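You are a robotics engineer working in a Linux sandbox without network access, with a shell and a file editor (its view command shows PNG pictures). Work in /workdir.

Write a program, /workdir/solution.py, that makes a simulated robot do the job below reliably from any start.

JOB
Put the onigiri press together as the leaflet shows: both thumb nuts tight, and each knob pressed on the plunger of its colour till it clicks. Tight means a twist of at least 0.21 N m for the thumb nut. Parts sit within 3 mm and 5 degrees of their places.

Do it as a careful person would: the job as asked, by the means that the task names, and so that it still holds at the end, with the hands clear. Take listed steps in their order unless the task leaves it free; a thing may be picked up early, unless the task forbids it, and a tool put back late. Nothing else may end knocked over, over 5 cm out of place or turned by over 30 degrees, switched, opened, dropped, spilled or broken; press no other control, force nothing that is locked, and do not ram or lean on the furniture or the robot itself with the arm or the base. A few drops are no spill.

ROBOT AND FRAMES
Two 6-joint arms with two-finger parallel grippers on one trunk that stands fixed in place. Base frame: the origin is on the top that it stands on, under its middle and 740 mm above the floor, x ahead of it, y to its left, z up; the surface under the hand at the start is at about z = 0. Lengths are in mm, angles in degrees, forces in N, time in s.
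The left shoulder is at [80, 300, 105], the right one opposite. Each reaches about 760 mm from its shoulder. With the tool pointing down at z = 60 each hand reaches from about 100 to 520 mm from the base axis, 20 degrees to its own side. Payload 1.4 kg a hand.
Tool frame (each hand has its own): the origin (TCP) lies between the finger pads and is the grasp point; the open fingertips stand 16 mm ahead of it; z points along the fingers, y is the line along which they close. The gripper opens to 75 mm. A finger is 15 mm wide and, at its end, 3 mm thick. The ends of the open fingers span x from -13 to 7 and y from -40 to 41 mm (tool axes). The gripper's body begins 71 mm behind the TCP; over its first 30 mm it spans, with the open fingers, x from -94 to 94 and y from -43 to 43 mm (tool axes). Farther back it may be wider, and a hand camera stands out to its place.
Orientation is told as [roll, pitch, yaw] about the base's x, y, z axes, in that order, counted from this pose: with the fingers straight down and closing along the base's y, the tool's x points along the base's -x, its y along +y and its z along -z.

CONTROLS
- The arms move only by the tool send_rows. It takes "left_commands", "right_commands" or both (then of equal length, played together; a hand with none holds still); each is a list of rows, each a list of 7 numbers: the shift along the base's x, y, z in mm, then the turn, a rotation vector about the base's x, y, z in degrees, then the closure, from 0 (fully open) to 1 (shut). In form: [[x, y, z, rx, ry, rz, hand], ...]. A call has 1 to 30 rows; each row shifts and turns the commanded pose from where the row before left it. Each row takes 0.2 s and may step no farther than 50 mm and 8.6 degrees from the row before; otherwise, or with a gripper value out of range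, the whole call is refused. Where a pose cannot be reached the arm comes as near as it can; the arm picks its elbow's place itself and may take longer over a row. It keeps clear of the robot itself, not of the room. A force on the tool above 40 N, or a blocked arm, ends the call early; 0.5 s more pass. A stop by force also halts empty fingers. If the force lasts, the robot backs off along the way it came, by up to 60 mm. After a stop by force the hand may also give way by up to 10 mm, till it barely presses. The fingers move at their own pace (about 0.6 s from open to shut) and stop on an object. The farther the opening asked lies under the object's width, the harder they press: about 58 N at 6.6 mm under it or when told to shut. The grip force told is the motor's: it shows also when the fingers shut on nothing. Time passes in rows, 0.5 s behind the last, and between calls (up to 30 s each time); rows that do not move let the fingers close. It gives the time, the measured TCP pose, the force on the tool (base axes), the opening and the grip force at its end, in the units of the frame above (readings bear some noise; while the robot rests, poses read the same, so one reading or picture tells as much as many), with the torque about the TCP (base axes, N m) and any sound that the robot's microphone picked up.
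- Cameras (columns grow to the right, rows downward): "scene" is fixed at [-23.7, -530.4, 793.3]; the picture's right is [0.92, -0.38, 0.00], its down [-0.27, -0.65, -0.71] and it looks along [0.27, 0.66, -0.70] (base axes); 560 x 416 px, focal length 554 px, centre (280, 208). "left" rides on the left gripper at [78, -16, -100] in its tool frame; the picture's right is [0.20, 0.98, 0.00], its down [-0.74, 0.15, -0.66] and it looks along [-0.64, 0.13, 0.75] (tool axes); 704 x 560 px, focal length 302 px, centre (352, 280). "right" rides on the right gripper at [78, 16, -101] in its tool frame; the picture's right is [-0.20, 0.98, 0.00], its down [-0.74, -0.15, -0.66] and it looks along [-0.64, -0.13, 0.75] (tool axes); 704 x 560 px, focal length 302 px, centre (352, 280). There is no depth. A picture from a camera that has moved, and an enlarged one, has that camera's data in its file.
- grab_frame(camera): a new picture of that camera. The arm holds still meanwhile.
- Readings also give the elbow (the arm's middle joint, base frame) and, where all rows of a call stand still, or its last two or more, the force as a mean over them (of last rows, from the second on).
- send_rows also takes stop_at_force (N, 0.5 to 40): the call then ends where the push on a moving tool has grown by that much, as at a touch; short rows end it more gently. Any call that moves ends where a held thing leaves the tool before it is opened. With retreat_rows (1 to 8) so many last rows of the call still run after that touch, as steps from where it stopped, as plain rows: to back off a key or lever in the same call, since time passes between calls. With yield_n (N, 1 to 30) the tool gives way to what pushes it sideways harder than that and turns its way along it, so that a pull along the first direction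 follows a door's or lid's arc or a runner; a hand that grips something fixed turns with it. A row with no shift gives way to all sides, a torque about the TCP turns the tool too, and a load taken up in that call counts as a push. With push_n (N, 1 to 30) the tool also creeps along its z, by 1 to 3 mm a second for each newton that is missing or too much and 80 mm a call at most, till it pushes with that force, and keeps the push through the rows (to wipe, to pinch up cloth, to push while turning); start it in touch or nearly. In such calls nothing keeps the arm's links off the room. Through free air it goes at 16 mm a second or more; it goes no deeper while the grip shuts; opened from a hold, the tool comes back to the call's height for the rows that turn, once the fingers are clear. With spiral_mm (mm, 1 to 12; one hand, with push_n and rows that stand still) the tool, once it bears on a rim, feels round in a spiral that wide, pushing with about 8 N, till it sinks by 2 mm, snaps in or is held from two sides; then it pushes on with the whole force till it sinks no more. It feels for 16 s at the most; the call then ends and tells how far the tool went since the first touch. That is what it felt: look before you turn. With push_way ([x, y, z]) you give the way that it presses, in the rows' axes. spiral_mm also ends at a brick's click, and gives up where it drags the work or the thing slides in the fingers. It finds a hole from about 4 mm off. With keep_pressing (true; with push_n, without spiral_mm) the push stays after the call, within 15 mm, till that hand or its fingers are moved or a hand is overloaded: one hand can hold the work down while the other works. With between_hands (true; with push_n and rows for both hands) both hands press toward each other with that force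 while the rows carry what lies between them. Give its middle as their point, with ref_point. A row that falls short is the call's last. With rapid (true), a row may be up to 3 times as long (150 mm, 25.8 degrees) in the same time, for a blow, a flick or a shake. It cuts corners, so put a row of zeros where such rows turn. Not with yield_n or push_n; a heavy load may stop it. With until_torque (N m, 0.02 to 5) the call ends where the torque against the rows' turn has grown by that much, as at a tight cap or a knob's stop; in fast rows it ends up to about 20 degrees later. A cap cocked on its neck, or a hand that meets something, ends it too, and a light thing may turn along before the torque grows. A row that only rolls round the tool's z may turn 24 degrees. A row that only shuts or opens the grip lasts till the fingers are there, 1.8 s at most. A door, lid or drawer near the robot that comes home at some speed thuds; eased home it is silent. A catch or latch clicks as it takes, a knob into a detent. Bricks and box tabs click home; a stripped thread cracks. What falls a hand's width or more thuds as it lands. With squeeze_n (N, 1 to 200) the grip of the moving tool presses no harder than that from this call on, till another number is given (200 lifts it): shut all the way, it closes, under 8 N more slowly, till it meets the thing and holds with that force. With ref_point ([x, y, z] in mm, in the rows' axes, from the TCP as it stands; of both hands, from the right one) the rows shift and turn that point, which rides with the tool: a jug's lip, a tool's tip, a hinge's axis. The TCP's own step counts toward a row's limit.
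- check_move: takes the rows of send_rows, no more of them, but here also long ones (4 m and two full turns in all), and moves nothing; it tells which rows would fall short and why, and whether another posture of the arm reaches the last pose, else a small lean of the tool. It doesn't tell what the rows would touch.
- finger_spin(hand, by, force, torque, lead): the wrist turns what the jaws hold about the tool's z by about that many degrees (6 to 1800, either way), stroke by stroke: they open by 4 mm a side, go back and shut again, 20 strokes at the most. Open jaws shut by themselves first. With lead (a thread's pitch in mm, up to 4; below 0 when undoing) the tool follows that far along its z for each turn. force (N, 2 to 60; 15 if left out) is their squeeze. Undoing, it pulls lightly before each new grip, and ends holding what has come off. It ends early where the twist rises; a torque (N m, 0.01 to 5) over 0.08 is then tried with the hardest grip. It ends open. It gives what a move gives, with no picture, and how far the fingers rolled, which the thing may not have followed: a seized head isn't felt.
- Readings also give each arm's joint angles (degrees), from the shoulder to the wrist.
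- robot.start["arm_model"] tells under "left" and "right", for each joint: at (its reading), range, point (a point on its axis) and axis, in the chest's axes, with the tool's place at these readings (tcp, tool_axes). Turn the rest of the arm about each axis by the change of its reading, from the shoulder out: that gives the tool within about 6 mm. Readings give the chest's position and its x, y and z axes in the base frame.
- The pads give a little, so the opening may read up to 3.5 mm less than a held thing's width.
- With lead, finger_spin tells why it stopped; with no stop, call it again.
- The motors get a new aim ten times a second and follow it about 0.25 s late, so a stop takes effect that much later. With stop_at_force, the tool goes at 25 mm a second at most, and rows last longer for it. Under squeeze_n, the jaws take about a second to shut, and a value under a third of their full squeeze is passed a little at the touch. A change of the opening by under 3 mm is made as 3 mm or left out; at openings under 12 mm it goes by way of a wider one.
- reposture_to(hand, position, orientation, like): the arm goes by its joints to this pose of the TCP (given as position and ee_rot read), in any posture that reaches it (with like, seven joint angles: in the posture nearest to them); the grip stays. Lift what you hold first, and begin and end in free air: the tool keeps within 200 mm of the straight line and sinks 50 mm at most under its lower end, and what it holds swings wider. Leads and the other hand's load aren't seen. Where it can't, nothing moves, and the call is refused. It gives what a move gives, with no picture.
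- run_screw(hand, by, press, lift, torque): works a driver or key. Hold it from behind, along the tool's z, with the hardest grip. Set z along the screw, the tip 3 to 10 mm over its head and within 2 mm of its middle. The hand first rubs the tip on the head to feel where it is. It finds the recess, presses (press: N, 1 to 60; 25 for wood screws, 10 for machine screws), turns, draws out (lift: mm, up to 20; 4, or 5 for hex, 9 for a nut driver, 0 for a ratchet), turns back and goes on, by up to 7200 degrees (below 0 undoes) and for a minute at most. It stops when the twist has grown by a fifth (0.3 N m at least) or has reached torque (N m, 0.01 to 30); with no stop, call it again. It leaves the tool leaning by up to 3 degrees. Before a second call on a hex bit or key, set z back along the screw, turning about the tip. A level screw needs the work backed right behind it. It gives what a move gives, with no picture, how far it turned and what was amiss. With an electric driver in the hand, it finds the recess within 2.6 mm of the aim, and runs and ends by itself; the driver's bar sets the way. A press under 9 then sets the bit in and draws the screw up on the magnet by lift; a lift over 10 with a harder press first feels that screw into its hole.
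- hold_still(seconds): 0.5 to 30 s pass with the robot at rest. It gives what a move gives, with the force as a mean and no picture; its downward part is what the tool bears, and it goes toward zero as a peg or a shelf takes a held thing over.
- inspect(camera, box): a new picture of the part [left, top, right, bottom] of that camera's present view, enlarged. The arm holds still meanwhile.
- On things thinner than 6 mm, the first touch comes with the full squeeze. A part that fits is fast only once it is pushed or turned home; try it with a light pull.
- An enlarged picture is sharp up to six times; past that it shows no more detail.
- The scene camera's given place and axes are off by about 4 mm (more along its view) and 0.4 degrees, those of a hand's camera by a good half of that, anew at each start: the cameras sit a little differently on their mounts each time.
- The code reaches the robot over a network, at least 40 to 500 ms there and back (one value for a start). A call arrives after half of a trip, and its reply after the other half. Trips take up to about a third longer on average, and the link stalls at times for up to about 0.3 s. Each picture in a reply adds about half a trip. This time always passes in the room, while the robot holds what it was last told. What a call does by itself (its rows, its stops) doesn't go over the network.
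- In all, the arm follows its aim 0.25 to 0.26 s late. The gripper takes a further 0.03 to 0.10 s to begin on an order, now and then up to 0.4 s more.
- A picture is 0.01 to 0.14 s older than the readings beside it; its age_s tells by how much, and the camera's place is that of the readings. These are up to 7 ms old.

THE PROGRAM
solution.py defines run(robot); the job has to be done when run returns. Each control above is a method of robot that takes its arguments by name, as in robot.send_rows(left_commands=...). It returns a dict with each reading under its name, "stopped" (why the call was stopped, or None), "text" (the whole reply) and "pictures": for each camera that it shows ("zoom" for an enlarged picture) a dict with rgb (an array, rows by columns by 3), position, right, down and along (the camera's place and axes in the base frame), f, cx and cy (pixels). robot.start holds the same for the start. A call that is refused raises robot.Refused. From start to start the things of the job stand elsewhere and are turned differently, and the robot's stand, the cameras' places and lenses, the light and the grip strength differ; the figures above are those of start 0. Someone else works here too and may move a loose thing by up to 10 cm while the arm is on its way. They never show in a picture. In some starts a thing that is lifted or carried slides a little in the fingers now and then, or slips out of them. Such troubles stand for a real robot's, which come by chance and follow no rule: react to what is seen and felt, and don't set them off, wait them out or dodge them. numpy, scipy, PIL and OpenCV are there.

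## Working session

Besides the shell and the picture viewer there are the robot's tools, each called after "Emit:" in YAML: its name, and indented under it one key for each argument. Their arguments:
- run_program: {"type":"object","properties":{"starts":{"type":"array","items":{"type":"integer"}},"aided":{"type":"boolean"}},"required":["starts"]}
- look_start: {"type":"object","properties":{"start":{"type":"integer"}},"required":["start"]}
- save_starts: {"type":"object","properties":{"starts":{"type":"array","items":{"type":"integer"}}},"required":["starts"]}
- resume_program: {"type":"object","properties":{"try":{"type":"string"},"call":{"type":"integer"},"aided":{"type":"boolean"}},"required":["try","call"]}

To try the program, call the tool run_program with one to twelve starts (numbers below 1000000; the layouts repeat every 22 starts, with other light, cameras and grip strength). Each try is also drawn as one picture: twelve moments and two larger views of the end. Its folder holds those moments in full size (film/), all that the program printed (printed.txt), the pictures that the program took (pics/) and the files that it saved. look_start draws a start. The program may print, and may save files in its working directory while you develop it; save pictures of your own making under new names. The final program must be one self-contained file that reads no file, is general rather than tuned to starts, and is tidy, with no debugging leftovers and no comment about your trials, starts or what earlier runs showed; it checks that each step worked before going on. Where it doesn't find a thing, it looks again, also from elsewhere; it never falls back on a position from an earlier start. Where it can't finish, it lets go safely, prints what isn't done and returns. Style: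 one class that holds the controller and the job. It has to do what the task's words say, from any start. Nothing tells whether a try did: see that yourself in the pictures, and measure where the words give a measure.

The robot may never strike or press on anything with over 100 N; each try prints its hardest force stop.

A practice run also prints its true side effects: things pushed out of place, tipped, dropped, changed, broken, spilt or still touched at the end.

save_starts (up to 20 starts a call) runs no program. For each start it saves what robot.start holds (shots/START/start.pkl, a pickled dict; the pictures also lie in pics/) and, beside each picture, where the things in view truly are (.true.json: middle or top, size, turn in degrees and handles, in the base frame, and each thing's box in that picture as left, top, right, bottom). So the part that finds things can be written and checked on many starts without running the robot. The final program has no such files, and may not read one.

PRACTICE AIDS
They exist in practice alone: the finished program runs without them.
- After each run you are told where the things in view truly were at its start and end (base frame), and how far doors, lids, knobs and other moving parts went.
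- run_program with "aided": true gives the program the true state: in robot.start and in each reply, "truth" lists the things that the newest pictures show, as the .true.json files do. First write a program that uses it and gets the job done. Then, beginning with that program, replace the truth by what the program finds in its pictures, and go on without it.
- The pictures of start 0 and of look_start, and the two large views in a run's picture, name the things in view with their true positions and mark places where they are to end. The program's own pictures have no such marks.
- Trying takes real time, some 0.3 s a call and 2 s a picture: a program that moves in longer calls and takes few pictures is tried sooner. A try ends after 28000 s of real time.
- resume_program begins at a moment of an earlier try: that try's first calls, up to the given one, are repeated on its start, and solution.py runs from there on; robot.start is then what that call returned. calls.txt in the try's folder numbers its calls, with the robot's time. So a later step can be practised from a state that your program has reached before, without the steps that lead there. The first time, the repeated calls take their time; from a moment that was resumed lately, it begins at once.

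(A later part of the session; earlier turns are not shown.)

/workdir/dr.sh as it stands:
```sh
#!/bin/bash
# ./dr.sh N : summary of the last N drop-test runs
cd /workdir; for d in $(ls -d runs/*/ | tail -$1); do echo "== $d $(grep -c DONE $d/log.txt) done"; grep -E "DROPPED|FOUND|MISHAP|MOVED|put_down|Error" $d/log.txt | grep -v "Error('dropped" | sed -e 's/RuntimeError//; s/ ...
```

Emit:
run_program:
  starts: [212,213,214,215,216,217]
  aided: true

```text
start 212: the program ran to its end; ended at 1131 s after 814 calls; force stops 0; side effects: none; picture: runs/041_start212/film.png
truly, at the start (base frame, mm): onigiri press base middle [336.0, 186.0, 57.0], turned -85.0 degrees; mould plate middle [450.0, 195.0, 9.0], turned 92.0 degrees; heart ring middle [230.0, 202.0, 18.0], turned -55.0 degrees; heart plunger middle [261.0, -68.0, 45.0], turned 14.0 degrees; triangle ring middle [200.0, 300.0, 18.0], turned -2.0 degrees; triangle plunger middle [104.0, 95.0, 45.0], turned -60.0 degrees; round ring middle [214.0, 69.0, 18.0], turned 46.0 degrees; round plunger middle [327.0, -91.0, 45.0], turned 92.0 degrees; guide bar middle [527.0, 54.0, 6.0], turned -87.0 degrees; pink knob middle [245.0, 398.0, 15.0], turned -24.0 degrees; yellow knob middle [117.0, 223.0, 15.0], turned 12.0 degrees; green knob middle [354.0, 404.0, 15.0], turned -78.0 degrees; thumb nut middle [525.0, 341.0, 9.0], turned -110.0 degrees; thumb nut middle [461.0, 400.0, 9.0], turned -83.0 degrees; green divider middle [320.0, -275.0, 25.0], turned -90.0 degrees; green divider middle [320.0, -235.0, 25.0], turned -90.0 degrees
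truly, at the end (base frame, mm): onigiri press base middle [336.0, 186.0, 57.0], turned -85.0 degrees; mould plate middle [336.0, 187.0, 29.0], turned -85.0 degrees; heart ring middle [330.0, 250.0, 49.0], turned -85.0 degrees; heart plunger middle [329.0, 250.0, 82.0], turned -84.0 degrees; triangle ring middle [333.0, 190.0, 49.0], turned 35.0 degrees; triangle plunger middle [338.0, 187.0, 82.0], turned -85.0 degrees; round ring middle [341.0, 124.0, 49.0], turned 39.0 degrees; round plunger middle [340.0, 124.0, 82.0], turned 117.0 degrees; guide bar middle [335.0, 186.0, 97.0], turned -85.0 degrees; pink knob middle [329.0, 250.0, 128.0], turned -79.0 degrees; yellow knob middle [334.0, 187.0, 128.0], turned -134.0 degrees; green knob middle [340.0, 124.0, 128.0], turned -138.0 degrees; thumb nut middle [326.0, 302.0, 111.0], turned -151.0 degrees; thumb nut middle [346.0, 70.0, 111.0], turned -148.0 degrees; pink band middle [240.0, -390.0, 50.0], turned -90.0 degrees; bento box middle [370.0, -425.0, 23.0], turned -90.0 degrees
Trying again, as dropped.
Trying again, as the press is not where it was.
Trying again, as the base is not to be found.
END [] cpu 156

start 213: the program ran to its end; ended at 468 s after 351 calls; force stops 0; side effects: none; picture: runs/041_start213/film.png
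truly, at the start (base frame, mm): onigiri press base middle [338.0, 345.0, 57.0], turned -88.0 degrees; mould plate middle [460.0, 371.0, 9.0], turned -98.0 degrees; heart ring middle [224.0, 569.0, 18.0], turned -33.0 degrees; heart plunger middle [102.0, 150.0, 45.0], turned 8.0 degrees; triangle ring middle [225.0, 331.0, 18.0], turned -99.0 degrees; triangle plunger middle [509.0, 187.0, 45.0], turned 177.0 degrees; round ring middle [372.0, 129.0, 18.0], turned -56.0 degrees; round plunger middle [181.0, 220.0, 45.0], turned 118.0 degrees; guide bar middle [540.0, 370.0, 6.0], turned -91.0 degrees; pink knob middle [136.0, 482.0, 15.0], turned 4.0 degrees; yellow knob middle [470.0, 507.0, 15.0], turned 94.0 degrees; green knob middle [317.0, 519.0, 15.0], turned 8.0 degrees; thumb nut middle [163.0, 423.0, 9.0], turned -162.0 degrees; thumb nut middle [466.0, 567.0, 9.0], turned -28.0 degrees; bento box middle [370.0, -225.0, 23.0], turned -90.0 degrees; folded blue t-shirt middle [205.0, 759.0, 30.0], turned -89.0 degrees
truly, at the end (base frame, mm): onigiri press base middle [338.0, 345.0, 57.0], turned -88.0 degrees; mould plate middle [338.0, 345.0, 29.0], turned -89.0 degrees; heart ring middle [337.0, 408.0, 49.0], turned -88.0 degrees; heart plunger middle [336.0, 407.0, 82.0], turned -89.0 degrees; triangle ring middle [343.0, 346.0, 49.0], turned -88.0 degrees; triangle plunger middle [337.0, 342.0, 82.0], turned 152.0 degrees; round ring middle [339.0, 283.0, 49.0], turned 52.0 degrees; round plunger middle [338.0, 283.0, 82.0], turned 121.0 degrees; guide bar middle [338.0, 346.0, 97.0], turned -88.0 degrees; pink knob middle [136.0, 482.0, 15.0], turned 4.0 degrees; yellow knob middle [470.0, 507.0, 15.0], turned 94.0 degrees; green knob middle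 [317.0, 519.0, 15.0], turned 8.0 degrees; thumb nut middle [163.0, 423.0, 9.0], turned -162.0 degrees; thumb nut middle [466.0, 567.0, 9.0], turned -28.0 degrees; bento box middle [370.0, -225.0, 23.0], turned -90.0 degrees; bento lid middle [500.0, -225.0, 20.0], turned -92.0 degrees
Trying again, as no free way for the arm.
Trying again, as no free way for the arm.
Trying again, as no free way for the arm.
Trying again, as no free way for the arm.
Trying again, as no free way for the arm.
Trying again, as no free way for the arm.
Trying again, as no free way for the arm.
Trying again, as no free way for the arm.
Trying again, as no free way for the arm.
Trying again, as no free way for the arm.
END ['first thumb nut', 'second thumb nut', 'pink knob', 'yellow knob', 'green knob'] cpu 79

start 214: the program ran to its end; ended at 935 s after 721 calls; force stops 0; side effects: none; picture: runs/041_start214/film.png
truly, at the start (base frame, mm): onigiri press base middle [350.0, 170.0, 57.0], turned -90.0 degrees; mould plate middle [473.0, 30.0, 9.0], turned 88.0 degrees; heart ring middle [353.0, -65.0, 18.0], turned 103.0 degrees; heart plunger middle [225.0, 259.0, 45.0], turned -34.0 degrees; triangle ring middle [171.0, 172.0, 18.0], turned 160.0 degrees; triangle plunger middle [191.0, -160.0, 45.0], turned -149.0 degrees; round ring middle [179.0, -43.0, 18.0], turned 35.0 degrees; round plunger middle [222.0, 69.0, 45.0], turned -122.0 degrees; guide bar middle [540.0, 170.0, 6.0], turned -91.0 degrees; pink knob middle [456.0, 319.0, 15.0], turned 78.0 degrees; yellow knob middle [325.0, 366.0, 15.0], turned 55.0 degrees; green knob middle [252.0, 337.0, 15.0], turned -51.0 degrees; thumb nut middle [273.0, 130.0, 9.0], turned -93.0 degrees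; thumb nut middle [140.0, 291.0, 9.0], turned -178.0 degrees; green divider middle [320.0, -275.0, 25.0], turned -90.0 degrees; green divider middle [320.0, -235.0, 25.0], turned -90.0 degrees
truly, at the end (base frame, mm): onigiri press base middle [350.0, 170.0, 57.0], turned -90.0 degrees; mould plate middle [349.0, 170.0, 29.0], turned -89.0 degrees; heart ring middle [349.0, 233.0, 49.0], turned -90.0 degrees; heart plunger middle [349.0, 232.0, 82.0], turned -90.0 degrees; triangle ring middle [348.0, 166.0, 49.0], turned 150.0 degrees; triangle plunger middle [354.0, 170.0, 82.0], turned -90.0 degrees; round ring middle [350.0, 107.0, 49.0], turned -176.0 degrees; round plunger middle [349.0, 107.0, 82.0], turned -111.0 degrees; guide bar middle [350.0, 169.0, 97.0], turned -90.0 degrees; pink knob middle [350.0, 232.0, 128.0], turned 79.0 degrees; yellow knob middle [349.0, 170.0, 128.0], turned 11.0 degrees; green knob middle [349.0, 107.0, 128.0], turned -116.0 degrees; thumb nut middle [350.0, 286.0, 111.0], turned 154.0 degrees; thumb nut middle [349.0, 54.0, 111.0], turned -23.0 degrees; pink band middle [240.0, -390.0, 50.0], turned -90.0 degrees; bento box middle [370.0, -425.0, 23.0], turned -90.0 degrees
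Trying again, as dropped.
Trying again, as the press is not where it was.
END [] cpu 74

start 215: the program ran to its end; ended at 1398 s after 807 calls; force stops 0; side effects: none; picture: runs/041_start215/film.png
truly, at the start (base frame, mm): onigiri press base middle [356.0, 252.0, 57.0], turned -92.0 degrees; mould plate middle [475.0, 213.0, 9.0], turned -92.0 degrees; heart ring middle [229.0, 188.0, 18.0], turned 175.0 degrees; heart plunger middle [323.0, 43.0, 45.0], turned 148.0 degrees; triangle ring middle [151.0, -31.0, 18.0], turned 62.0 degrees; triangle plunger middle [234.0, 291.0, 45.0], turned -167.0 degrees; round ring middle [209.0, 103.0, 18.0], turned 155.0 degrees; round plunger middle [489.0, 9.0, 45.0], turned 3.0 degrees; guide bar middle [540.0, 220.0, 6.0], turned -91.0 degrees; pink knob middle [260.0, 372.0, 15.0], turned -93.0 degrees; yellow knob middle [167.0, 306.0, 15.0], turned 55.0 degrees; green knob middle [536.0, 443.0, 15.0], turned 172.0 degrees; thumb nut middle [461.0, 367.0, 9.0], turned -148.0 degrees; thumb nut middle [274.0, 454.0, 9.0], turned 17.0 degrees; bento box middle [370.0, -375.0, 23.0], turned -90.0 degrees; green divider middle [320.0, -225.0, 25.0], turned -90.0 degrees
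truly, at the end (base frame, mm): onigiri press base middle [356.0, 252.0, 57.0], turned -92.0 degrees; mould plate middle [355.0, 252.0, 29.0], turned -92.0 degrees; heart ring middle [357.0, 314.0, 49.0], turned -93.0 degrees; heart plunger middle [357.0, 314.0, 82.0], turned -92.0 degrees; triangle ring middle [354.0, 256.0, 49.0], turned 28.0 degrees; triangle plunger middle [354.0, 248.0, 82.0], turned 148.0 degrees; round ring middle [353.0, 188.0, 49.0], turned -71.0 degrees; round plunger middle [216.0, 76.0, 13.0], turned 133.0 degrees; guide bar middle [541.0, 220.0, 6.0], turned -91.0 degrees; pink knob middle [260.0, 372.0, 15.0], turned -93.0 degrees; yellow knob middle [167.0, 306.0, 15.0], turned 55.0 degrees; green knob middle [536.0, 443.0, 15.0], turned 172.0 degrees; thumb nut middle [461.0, 367.0, 9.0], turned -148.0 degrees; thumb nut middle [274.0, 454.0, 9.0], turned 17.0 degrees; pink band middle [240.0, -340.0, 50.0], turned -90.0 degrees; bento box middle [370.0, -375.0, 23.0], turned -90.0 degrees
Trying again, as the press is not where it was.
Trying again, as dropped.
Trying again, as the heart plunger is not to be found.
Trying again, as the heart plunger is not to be found.
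Trying again, as dropped.
END ['round plunger', 'guide bar', 'first thumb nut', 'second thumb nut', 'pink knob', 'yellow knob', 'green knob'] cpu 208

start 216: the program ran to its end; ended at 1184 s after 841 calls; force stops 0; side effects: none; picture: runs/041_start216/film.png
truly, at the start (base frame, mm): onigiri press base middle [317.0, 346.0, 57.0], turned -86.0 degrees; mould plate middle [457.0, 300.0, 9.0], turned 92.0 degrees; heart ring middle [169.0, 326.0, 18.0], turned -129.0 degrees; heart plunger middle [124.0, 121.0, 45.0], turned -87.0 degrees; triangle ring middle [316.0, 556.0, 18.0], turned 56.0 degrees; triangle plunger middle [217.0, 218.0, 45.0], turned -105.0 degrees; round ring middle [275.0, 119.0, 18.0], turned -81.0 degrees; round plunger middle [418.0, 146.0, 45.0], turned 142.0 degrees; guide bar middle [540.0, 370.0, 6.0], turned -91.0 degrees; pink knob middle [460.0, 499.0, 15.0], turned 90.0 degrees; yellow knob middle [171.0, 456.0, 15.0], turned 29.0 degrees; green knob middle [245.0, 598.0, 15.0], turned 167.0 degrees; thumb nut middle [201.0, 531.0, 9.0], turned -135.0 degrees; thumb nut middle [438.0, 584.0, 9.0], turned -136.0 degrees; bento box middle [370.0, -225.0, 23.0], turned -90.0 degrees; bento lid middle [500.0, -225.0, 20.0], turned -92.0 degrees
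truly, at the end (base frame, mm): onigiri press base middle [317.0, 346.0, 57.0], turned -86.0 degrees; mould plate middle [317.0, 347.0, 29.0], turned -86.0 degrees; heart ring middle [312.0, 410.0, 49.0], turned -86.0 degrees; heart plunger middle [313.0, 410.0, 82.0], turned -86.0 degrees; triangle ring middle [320.0, 347.0, 49.0], turned -86.0 degrees; triangle plunger middle [321.0, 347.0, 82.0], turned -87.0 degrees; round ring middle [321.0, 284.0, 49.0], turned 44.0 degrees; round plunger middle [321.0, 284.0, 82.0], turned 161.0 degrees; guide bar middle [318.0, 346.0, 97.0], turned -86.0 degrees; pink knob middle [313.0, 410.0, 128.0], turned 79.0 degrees; yellow knob middle [317.0, 347.0, 128.0], turned -43.0 degrees; green knob middle [321.0, 284.0, 128.0], turned 99.0 degrees; thumb nut middle [325.0, 231.0, 111.0], turned 117.0 degrees; thumb nut middle [309.0, 462.0, 111.0], turned -150.0 degrees; bento box middle [370.0, -225.0, 23.0], turned -90.0 degrees; bento lid middle [500.0, -225.0, 20.0], turned -92.0 degrees
Trying again, as dropped.
Trying again, as the triangle plunger is not to be found.
Trying again, as dropped.
Trying again, as the press is not where it was.
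END [] cpu 169

start 217: the program ran to its end; ended at 1517 s after 1231 calls; force stops 0; side effects: none; picture: runs/041_start217/film.png
truly, at the start (base frame, mm): onigiri press base middle [360.0, 195.0, 57.0], turned -87.0 degrees; mould plate middle [467.0, 95.0, 9.0], turned -89.0 degrees; heart ring middle [115.0, 70.0, 18.0], turned 164.0 degrees; heart plunger middle [217.0, 62.0, 45.0], turned 156.0 degrees; triangle ring middle [135.0, 214.0, 18.0], turned -161.0 degrees; triangle plunger middle [380.0, -15.0, 45.0], turned -137.0 degrees; round ring middle [190.0, -70.0, 18.0], turned 151.0 degrees; round plunger middle [298.0, -81.0, 45.0], turned 80.0 degrees; guide bar middle [535.0, 188.0, 6.0], turned -91.0 degrees; pink knob middle [201.0, 385.0, 15.0], turned -27.0 degrees; yellow knob middle [506.0, 373.0, 15.0], turned -125.0 degrees; green knob middle [199.0, 318.0, 15.0], turned -169.0 degrees; thumb nut middle [394.0, 389.0, 9.0], turned 132.0 degrees; thumb nut middle [465.0, 312.0, 9.0], turned -144.0 degrees; green divider middle [320.0, -275.0, 25.0], turned -90.0 degrees; green divider middle [320.0, -235.0, 25.0], turned -90.0 degrees
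truly, at the end (base frame, mm): onigiri press base middle [360.0, 195.0, 57.0], turned -87.0 degrees; mould plate middle [360.0, 196.0, 29.0], turned -87.0 degrees; heart ring middle [356.0, 259.0, 49.0], turned -87.0 degrees; heart plunger middle [357.0, 259.0, 82.0], turned -87.0 degrees; triangle ring middle [358.0, 192.0, 49.0], turned 154.0 degrees; triangle plunger middle [364.0, 196.0, 82.0], turned -83.0 degrees; round ring middle [127.0, 250.0, 25.0], turned 120.0 degrees; round plunger middle [363.0, 133.0, 82.0], turned -120.0 degrees; guide bar middle [361.0, 195.0, 97.0], turned -87.0 degrees; pink knob middle [357.0, 259.0, 128.0], turned -101.0 degrees; yellow knob middle [360.0, 196.0, 128.0], turned 178.0 degrees; green knob middle [363.0, 133.0, 128.0], turned 116.0 degrees; thumb nut middle [354.0, 311.0, 111.0], turned -18.0 degrees; thumb nut middle [367.0, 80.0, 111.0], turned 116.0 degrees; pink band middle [240.0, -390.0, 50.0], turned -90.0 degrees; bento box middle [370.0, -425.0, 23.0], turned -90.0 degrees
Trying again, as dropped.
Trying again, as dropped.
Trying again, as dropped.
Trying again, as dropped.
Trying again, as the press is not where it was.
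Trying again, as dropped.
Trying again, as the arm is held back.
END [] cpu 164
```

```bash
cd /workdir; ./dr.sh 6 140 22
```

```text
== runs/041_start212/ 13 done
[293 t317] DROPPED first thumb nut 0.33 [440.15 328.66 146.98]
[307 t341] FOUND first thumb nut (([492.62, 343.27, 9. ]), 0) [[505.0, 342.0, 9.0], [461.0, 400.0, 9.0]]
[405 t490] MOVED base [-28.42 -9.51]
[435 t519] MISHAP ('the press is not where it was') 
[504 t663] MISHAP ('the base is not to be found') 
[507 t665] put_down second thumb nut [180.05 129.92 0.1 -0.4 -0.49 -37.46] 0.62
== runs/041_start213/ 8 done
[136 t228] MOVED triangle ring [-69.15 -10.77]
[313 t433] MISHAP ('no free way for the arm') 
== runs/041_start214/ 13 done
[96 t128] MOVED triangle ring [77.27 39.7 ]
[237 t292] DROPPED round plunger 1 [344.2 101.87 125.12]
[273 t359] FOUND round plunger (([344.43, 105.92, 83.16]), 0) [[350.0, 107.0, 82.0]]
[299 t388] MOVED base [-45.73 22.09]
[322 t418] MISHAP ('the press is not where it was') 
[615 t834] MOVED yellow knob [ 5.57 61.78]
== runs/041_start215/ 6 done
[125 t182] MOVED base [24.11 -7.06]
[142 t216] MISHAP ('the press is not where it was') 
[162 t247] MOVED heart plunger [ 31.68 -54.31]
[178 t278] DROPPED heart plunger 1 [352.23 313.95 125.49]
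[254 t452] NOTFOUND heart plunger False [[357.0, 314.0, 82.0]]
[254 t452] MISHAP ('the heart plunger is not to be found') 
[335 t632] NOTFOUND heart plunger False [[357.0, 314.0, 82.0]]
[335 t632] MISHAP ('the heart plunger is not to be found') 
[389 t740] FOUND heart plunger (([349.25, 314.15, 83.45]), 0) [[357.0, 314.0, 82.0]]
[458 t842] DROPPED round plunger 0.76 [358.7 176.46 125.15]
[472 t868] FOUND round plunger (([475.68, 124.75, 17.12]), 94) [[483.0, 125.0, 18.0]]
[485 t887] put_down round plunger [247.48 168.98 20.97 36.86 -87.85 57.8 ] 89.88
[508 t930] FOUND round plunger (([223.95, 124.97, 10.94]), 101) [[234.0, 125.0, 13.0]]
[522 t951] put_down round plunger [247.18 169.14 20.96 91.8 38.55 -80.68] 88.65
[547 t993] FOUND round plunger (([221.43, 123.71, 12.19]), 104) [[230.0, 124.0, 13.0]]
[560 t1012] put_down round plunger [247.27 169.08 20.99 70.42 -53.76 12.19] 88.37
[583 t1051] FOUND round plunger (([223.53, 128.1 , 11.88]), 103) [[233.0, 128.0, 13.0]]
[597 t1072] put_down round plunger [233.81 107.76 21.06 45.83 -78.66 0.24] 91.04
[625 t1114] FOUND round plunger (([193.28, 80.33, 12.59]), 103) [[203.0, 80.0, 13.0]]
[642 t1138] put_down round plunger [ 156.16 62.28 21. -109.73 -29.55 -110.47] 89.57
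[671 t1188] FOUND round plunger (([197.66, 85.44, 11.98]), 103) [[205.0, 85.0, 13.0]]
[685 t1209] put_down round plunger [156.13 62.32 21.01 -80.78 47.01 -45.99] 90.12
== runs/041_start216/ 13 done
[217 t298] DROPPED triangle plunger 1 [310.4 346.36 123.06]
[311 t454] NOTFOUND triangle plunger False [[320.0, 347.0, 82.0]]
[311 t454] MISHAP ('the triangle plunger is not to be found') 
[364 t528] FOUND triangle plunger (([307.96, 347.55, 81.93]), 2) [[320.0, 347.0, 82.0]]
[407 t580] MOVED guide bar [-27.24 12.27]
[551 t798] DROPPED second thumb nut 0.96 [318.52 232.05 134.27]
[571 t828] FOUND second thumb nut (([318.78, 230.89, 118. ]), 0) [[325.0, 231.0, 119.0], [309.0, 462.0, 111.0]]
[681 t991] MOVED base [-16.05 27.57]
[721 t1039] MISHAP ('the press is not where it was') 
== runs/041_start217/ 13 done
[74 t96] MOVED heart ring [ 63.09 -27.67]
[99 t121] DROPPED heart ring 0.34 [211.6 87.6 116.71]
[117 t142] FOUND heart ring (([175.13, 60.9 , 23.67]), 90) [[169.0, 61.0, 25.0]]
[138 t163] put_down heart ring [152.98 116.51 4.85 -8.31 -10.5 129.82] 10.7
[166 t197] FOUND heart ring (([150.78, 113.53, 18. ]), 0) [[144.0, 112.0, 18.0]]
[214 t245] DROPPED triangle ring 1 [369.29 191.92 127.4 ]
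[236 t288] FOUND triangle ring (([367.95, 196.49, 48.79]), 0) [[358.0, 192.0, 49.0]]
[330 t401] DROPPED triangle plunger 0.65 [390.84 134.71 139.66]
[344 t423] FOUND triangle plunger (([525.2 , -16.13, 9.71]), 98) [[518.0, -13.0, 9.0]]
[357 t438] put_down triangle plunger [266.58 173.47 16.74 67.32 88.01 -99.67] 91.53
[390 t484] FOUND triangle plunger (([255.81, 128.39, 10.34]), 100) [[252.0, 128.0, 9.0]]
[399 t496] put_down triangle plunger [156.13 -12.64 16.71 -45.86 79.04 0.15] 91.38
[423 t528] FOUND triangle plunger (([196.68, 11.11, 9.35]), 99) [[187.0, 12.0, 9.0]]
[433 t538] put_down triangle plunger [ 250.88 55.5 5.91 9.25 22.23 -103.71] 20.88
[482 t601] DROPPED round plunger 0.88 [371.79 132.5 123.47]
[504 t623] FOUND round plunger (([226.44, 249.07, 11.54]), 102) [[218.0, 247.0, 13.0]]
[522 t639] put_down round plunger [ 196.76 101.87 21.04 -26.51 -102.21 89.61] 90.96
[548 t671] FOUND round plunger (([163.38, 61.72, 10.46]), 101) [[158.0, 62.0, 13.0]]
[565 t690] put_down round plunger [232.74 16.17 21.05 -94.52 38.58 79.72] 90.95
[590 t722] FOUND round plunger (([206.85, 59.28, 11.15]), 101) [[200.0, 57.0, 13.0]]
[603 t734] put_down round plunger [241.29 122.08 7.37 5.88 22.07 88.82] 20.59
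[689 t832] MOVED base [ 5.53 17.91]
```

```bash
cd /workdir; wc -l s/*.py; cat build.sh; cat p.sh dr.sh
```

```text
   101 s/a_geom.py
   187 s/b_models.py
   355 s/c_vision.py
   102 s/d_arm.py
   119 s/e_room.py
   284 s/f_belief.py
   285 s/g_motion.py
    97 s/h_fallen.py
   328 s/h_handle.py
   320 s/i_job.py
     4 s/y_run.py
    59 s/z_dev.py
  2241 total
#!/bin/bash
# ./build.sh x/foo.py -> dev build with that script ; ./build.sh -> final build
cd /workdir
if [ -n "$1" ]; then cat s/[a-x]_*.py s/z_dev.py $1 > solution.py; else cat s/[a-y]_*.py | grep -v -e '# DEV$' -e '^ *self.said(' > solution.py; fi
python3 -m py_compile solution.py && wc -l solution.py
#!/bin/bash
# ./p.sh RUN FROM TO [width] : log lines of these calls
awk -v a=$2 -v b=$3 '{n=substr($1,2)+0} n>=a && n<=b' /workdir/runs/$1/log.txt | grep -v -e "] lag" -e CHECKP | cut -c1-${4:-200}
#!/bin/bash
# ./dr.sh N : summary of the last N drop-test runs
cd /workdir; for d in $(ls -d runs/*/ | tail -$1); do echo "== $d $(grep -c DONE $d/log.txt) done"; grep -E "DROPPED|FOUND|MISHAP|MOVED|put_down|Error" $d/log.txt | grep -v "Error('dropped" | sed -e 's/RuntimeError//; s/array//; s/| .*//; s/  */ /g' | cut -c1-${2:-130} | awk '{k=$0; sub(/^[^]]*\]/,"",k)} k!=l{print} {l=k}' | head -${3:-24}; done
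```

```bash
cd /workdir; cat s/g_motion.py
```

```text
    # ------------------------------------------------------------ planning

    def held(self):
        return next((part for part in self.parts.values() if part.parent is self.tool), None)

    def margins(self, joints):
        """How far each posture lies inside the joints' limits; below 0 it is out of reach."""
        return np.minimum(joints - self.limits[:, 0], self.limits[:, 1] - joints).min(-1)

    def balls(self, opening=None):
        """The outline of the gripper with what it holds, in the tool's axes."""
        balls, part = gripper_balls(self.reply['left_opening'] if opening is None else opening), self.held()
        if part:
            load = part_balls(part)
            balls = np.r_[balls, np.c_[place(part.pose, load[:, :3]), load[:, 3]]]
        return balls

    def distances(self, points, ignore=()):
        """How far each point (..., 3) lies from the things in the room, the table aside."""
        slant = np.radians(LEAFLET_LEAN)
        distances = (self.leaflet - points[..., 0]) * np.cos(slant) + points[..., 2] * np.sin(slant)
        near = (points[..., 0] < 190) | (points[..., 1] < -130)
        x, y, z = self.reply['right_position']
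        robot = np.r_[ROBOT_BLOCKS, [block(x, y, z - 20, 450, 50, (80, 10))]]
        distances[near] = np.minimum(distances[near], block_distances(points[near], robot))
        for part in self.parts.values():
            if part.pose is None or part.parent is self.tool or any(part is other for other in ignore):
                continue
            local = place(inverse(self.where(part)), points)
            near = (abs(local - part.middle) < abs(part.corners - part.middle).max(0) + 70).all(-1)
            distances[near] = np.minimum(distances[near], block_distances(local[near], part.blocks))
        return distances

    def clearances(self, poses, balls, ignore=()):
        """For each tool pose, how far the balls and the wrist stay from the things in the room."""
        wrist, radii = wrist_balls(np.asarray(poses))
        points = np.concatenate([spread_out(poses, balls[:, :3]), wrist], 1)
        return (self.distances(points, ignore) - np.r_[balls[:, 3], radii]).min(1)

    def raised(self, pose, height, balls, spare=18):
        """A posture above the pose with all balls over that height, leaning outward if it must."""
        outward = unit((pose[:3, 3] - ARM_FOOT) * [1, 1, 0])
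        changes = sorted(product(range(-24, 64, 4), (0, -30, 30, 60, 100, -70, -120)), key=lambda pair: np.abs(pair).sum())
        options = np.array([frame(pose[:3, 3] + slide * outward, frame(turn=tilt * np.cross(outward, UP))[:3, :3] @ pose[:3, :3])
                            for tilt, slide in changes])
        options[:, 2, 3] += np.maximum(height - lowest(options, balls), 0)
        joints = motor_angles(options, self.errors)
        reachable = np.flatnonzero(self.margins(joints) > 1.5)
        for batch in np.array_split(reachable, [4, 20]):
            fine = (elbow_room(options[batch]) > spare - 10) & (self.clearances(options[batch], balls) > spare + 1)
            if fine.any():
                return joints[batch[fine.argmax()]]
        return None

    def leg(self, start, end):
        """Close postures from one to the other: straight up or down if one is over the other."""
        first, last = true_poses(np.array([start, end]), self.errors)
        if length((last - first)[:2, 3]) < 35 and abs(end[5] - start[5]) < 30:
            path = motor_angles([first] + straight(first, last, 6, 1.5), self.errors)
            if self.margins(path).min() > 0:
                return path
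        return np.linspace(start, end, int(abs(end - start).max() / 1.5) + 2)

    def route(self, goal):
        """Postures from the present one to the goal that pass over all that stands on the table."""
        balls, start = self.balls(), self.tool.joints
        ends = true_poses(np.array([start, goal]), self.errors)
        end_room, end_height = self.clearances(ends, balls), lowest(ends, balls)
        for spare, height in product((24, 16, 9, 4), (0, 105, 135, 165, 200, 240)):
            corners = [start, *[self.raised(end, height, balls, spare) for end in ends if height], goal]
            if any(corner is None for corner in corners):
                continue
            path = np.concatenate([self.leg(a, b) for a, b in zip(corners, corners[1:])])
            poses = true_poses(path, self.errors)
            room, above = self.clearances(poses, balls), lowest(poses, balls)
            sideways = length((poses[:, None, :2, 3] - ends[:, :2, 3]))
            turned = abs(path[:, None, 5] - [start[5], goal[5]])
            away = np.maximum(sideways + turned / 2 - 15, 0)
            need_room = np.minimum(spare, (np.minimum(end_room - 3, 18) + (0.1 + spare / 100) * away).min(1))
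            climb = min(spare / 12, 0.8) * np.maximum(away - 25, 0)
            need_height = np.minimum(98, (end_height - 3 + climb).min(1))
            if (room > need_room).all() and (above > need_height).all() and self.allowed(path):
                return path
        return None

    def allowed(self, path, opening=None):
        """Whether the robot, which keeps well clear of itself, would go through these postures."""
        poses = tool_poses(path[np.unique(np.linspace(0, len(path) - 1, 24, dtype=int))])
        if elbow_room(poses).min() > 45:
            return True
        if opening and abs(opening - self.reply['left_opening']) > 3:
            self.open_to(opening)
        lead = tool_poses(np.linspace(self.tool.joints, path[0], 5)[1:-1])
        reply = self.robot.check_move(left_commands=rows_through([self.command, *lead, *poses], self.closure))
        short = re.search(r'short: row ([\d, ]+)', reply['text'])
        return not short or max(map(int, re.findall(r'\d+', short[1]))) <= len(lead)

    # ------------------------------------------------------------ moving

    def take(self, reply):
        """Takes in the readings of a reply."""
        self.reply = reply
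        self.halt = reply['stopped'] or ('out of reach' if 'out of reach' in reply['text'] else None)
        self.snapped |= any(word in str(reply.get('heard')) for word in ('snap', 'click'))
        self.follow(read_pose(reply))

    def send(self, readings, **options):
        """Commands these poses, one a row or more. Gives False if the robot stopped early."""
        readings = [pose for start, end in zip([self.command, *readings], readings)
                    for pose in straight(start, end, 48, 25 if options.get('rapid') else 8.5)]
        rows = rows_through([self.command, *readings], self.closure)
        for first in range(0, len(rows), 30):
            self.take(self.robot.send_rows(left_commands=rows[first:first + 30], **options))
            if self.halt:
                self.command = self.tool.reading
                return False
            self.command = readings[min(first + 29, len(rows) - 1)]
        return True

    def move(self, readings, **options):
        """The same for a move through free air, which nothing should stop."""
        if not self.send(readings, **options):
            raise Trouble('the arm was stopped: %s' % self.halt)

    def rows_along(self, path, shift=32, turn=7.5):
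        """Poses a row apart along a dense path of postures, with a gentle start and end."""
        poses = np.concatenate([[self.command], tool_poses(path)[1:]])
        steps = [gap(a, b) for a, b in zip(poses, poses[1:])]
        progress = np.r_[0, np.cumsum([max(length(step[:3]) / shift, length(step[3:]) / turn, 1e-6) for step in steps])]
        count = int(progress[-1] + 2)
        paces = np.r_[0.5, np.ones(count - 2), 0.5]
        rows = []
        for mark in np.cumsum(paces) / paces.sum() * progress[-1]:
            i = min(np.searchsorted(progress, mark), len(steps)) - 1
            rows.append(poses[i] @ twisted(steps[i] * (mark - progress[i]) / (progress[i + 1] - progress[i])))
        return rows

    def travel(self, goal):
        """Goes to a posture through free air."""
        for _ in range(3):
            path = self.route(goal) if self.margins(goal) > 0 else None
            if path is None:
                raise Trouble('no free way for the arm')
            if self.send(self.rows_along(path)):
                return self.come_to_rest()
            if self.reply['stopped']:
                break
        raise Trouble('the arm was stopped: %s' % self.halt)

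    def come_to_rest(self):
        """Waits for an arm that trails far behind, and allows for the lag that it keeps."""
        for _ in range(3):
            lag = gap(self.tool.reading, self.command)
            self.said('lag', lag)
            if length(lag[:3]) < 12 and length(lag[3:]) < 4:
                self.command = self.command @ twisted(-0.25 * lag)
                return
            self.move([self.command] * 2)
        self.command = self.tool.reading
        raise Trouble('the arm is held back')

    def readings_for(self, poses):
        joints = motor_angles(poses, self.errors)
        if self.margins(joints).min() < -0.5:
            raise Trouble('a pose is out of reach')
        return tool_poses(joints)

    def glide(self, goal, shift=12, **options):
        """Moves the tool straight to a true pose. Gives False if it was stopped."""
        return self.send(straight(self.command, self.readings_for([goal])[0], shift), **options)

    def settle(self, goal, tolerance=0.5):
        """Brings the tool onto a true pose close by, against the friction of its joints."""
        for _ in range(5):
            reading = self.readings_for([goal])[0]
            miss = gap(self.tool.reading, reading)
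            if length(miss[:3]) < tolerance and length(miss[3:]) < 1.5 * tolerance:
                return
            if not self.send(straight(self.command, self.command @ twisted(0.8 * miss))):
                return

    def open_to(self, opening):
        self.closure = closure_for(opening)
        self.send([self.command] * 2)

    # ------------------------------------------------------------ looking

    def look(self, *parts, points=()):
        """Takes a picture, enlarged to these parts or points if any are given, and learns from it."""
        box, points = None, np.vstack([np.reshape(points, (-1, 3)), *map(self.outline_of, parts)])
        if len(points):
            points = place(inverse(self.where(self.camera)), points)
            spots = np.clip(pixels(self.lens, points[points[:, 2] > 20]), 0, self.frame_size)
            low, high = (spots.min(0), spots.max(0)) if len(spots) else (0, self.frame_size)
            size = np.clip(((high - low + 50) / self.frame_size).max(), 0.3, 1) * self.frame_size
            corner = np.clip((low + high - size) / 2, 0, self.frame_size - size)
            if size[0] < 0.85 * self.frame_size[0]:
                box = [int(value) for value in (*corner, *(corner + size))]
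        reply = self.robot.inspect(camera='left', box=box) if box else self.robot.grab_frame(camera='left')
        self.view, self.pictures = make_view(reply['pictures']['zoom' if box else 'left']), self.pictures + 1
        self.follow(self.view.read @ inverse(self.mount))
        fits = self.track(self.view)
        self.detect(self.view)
        return fits

    def outline_of(self, part):
        return place(self.where(part), part.corners)

    def face(self, part):
        """Goes to a new posture from which the camera has a close view of the part."""
        self.view_points(self.outline_of(part)[::len(part.corners) // 8], close=True)

    def in_view(self, joints, points):
        """For each posture and point, how well the camera would see it, from 0 to 1."""
        cameras = true_poses(joints, self.errors) @ self.camera.pose
        rays = points - cameras[:, None, :3, 3]
        seen = rays @ cameras[:, :3, :3]
        covered = silhouette(self.lens, place(inverse(self.camera.pose), gripper_faces(self.reply['left_opening'])))
        if self.held():
            covered |= silhouette(self.lens, place(self.where(self.held(), self.camera), self.held().mesh.faces))
        room = cv2.distanceTransform(np.pad(1 - covered[1:-1, 1:-1], 1), cv2.DIST_L2, 3)
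        room[420:] = 0
        spots = np.int32(np.clip(pixels(self.lens, seen), 0, self.frame_size - 1))
        free = room[spots[..., 1], spots[..., 0]] * seen[..., 2] / self.lens.f
        steep = -unit(rays)[..., 2]
        behind = np.min([block_distances(points - share * rays, ROBOT_BLOCKS) for share in (0.15, 0.3, 0.5)], 0)
        return (np.clip((free - 10) / 45, 0, 1) * np.clip((steep - 0.35) / 0.4, 0, 1)
                * np.clip((620 - length(rays)) / 220, 0, 1) * (behind > 10)), length(rays)

    def view_points(self, points, weights=None, close=False):
        """Goes to a posture from which the camera sees many of the points, and not the last one again."""
        random = np.random.default_rng(len(self.visited))
        joints = random.uniform([-115, -50, 15, 30, 50, -110], [115, 60, 135, 86, 130, 110], (5000, 6))
        joints[:, 3] = np.minimum(random.uniform(150, 195, len(joints)) - joints[:, 1:3].sum(1), 85)
        joints = joints[(self.margins(joints) > 2) & (joints[:, 1:4].sum(1) > 145)]
        balls = self.balls()
        joints = joints[lowest(true_poses(joints, self.errors), balls) > 112]
        worth, distance = self.in_view(joints, points)
        worth = worth * (np.clip(1.3 - distance / 700, 0, 1) if close else 1)
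        worth = np.average(worth, 1, weights)
        effort = abs((joints - self.tool.joints) * [1.5, 1, 1, 1, 1, 0.7]).max(1)
        worth = worth * (1 - effort / 500)
        eyes = (true_poses(joints, self.errors) @ self.camera.pose)[:, :3, 3]
        for earlier in self.visited[-3:]:
            worth *= 1 - (0.65 if close else 0.3) * np.clip(1 - length(eyes - earlier) / 130, 0, 1)
        for best in np.argsort(-worth)[:40]:
            room = self.clearances(true_poses(joints[[best]], self.errors), balls)[0]
            if room > 25 and self.route(joints[best]) is not None:
                self.visited.append(eyes[best])
                return self.travel(joints[best])
        raise Trouble('no place to look from')

    def survey(self, wanted):
        """Looks round until the wanted parts are found, first where they seem or were last seen to be."""
        grid = table_grid()
        unseen, checked = np.ones(len(grid)), {}
        for _ in range(24):
            missing = [part for part in wanted if not part.sure]
            if not missing:
                return True
            hinted = [part for part in missing if part.pose is not None and checked.get(part.name, 0) < 2]
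            if hinted:
                part = min(hinted, key=lambda part: length((self.where(part) - self.where(self.tool))[:2, 3]))
                checked[part.name] = checked.get(part.name, 0) + 1
                part.score *= 0.5
                self.face(part)
            else:
                likely = np.ones(len(grid))
                if self.base.pose is not None:
                    likely += 4 * (abs(grid[:, 1] - self.base.pose[1, 3] + 40) < 300) * (grid[:, 0] < self.leaflet)
                self.view_points(grid, unseen * likely)
            self.look()
            if hinted and not part.sure:
                self.look(part)
            unseen *= 1 - 0.9 * self.in_view(self.tool.joints[None], grid)[0][0] ** 2
            self.place_leaflet()
        return all(part.sure for part in wanted)

    def place_leaflet(self):
        """The leaflet stands behind all the parts."""
        if self.bar.sure and not self.held():
            farthest = max(self.outline_of(part)[:, 0].max() for part in self.known())
            self.reached = max(self.reached, farthest)
            self.leaflet = self.reached + 14
```

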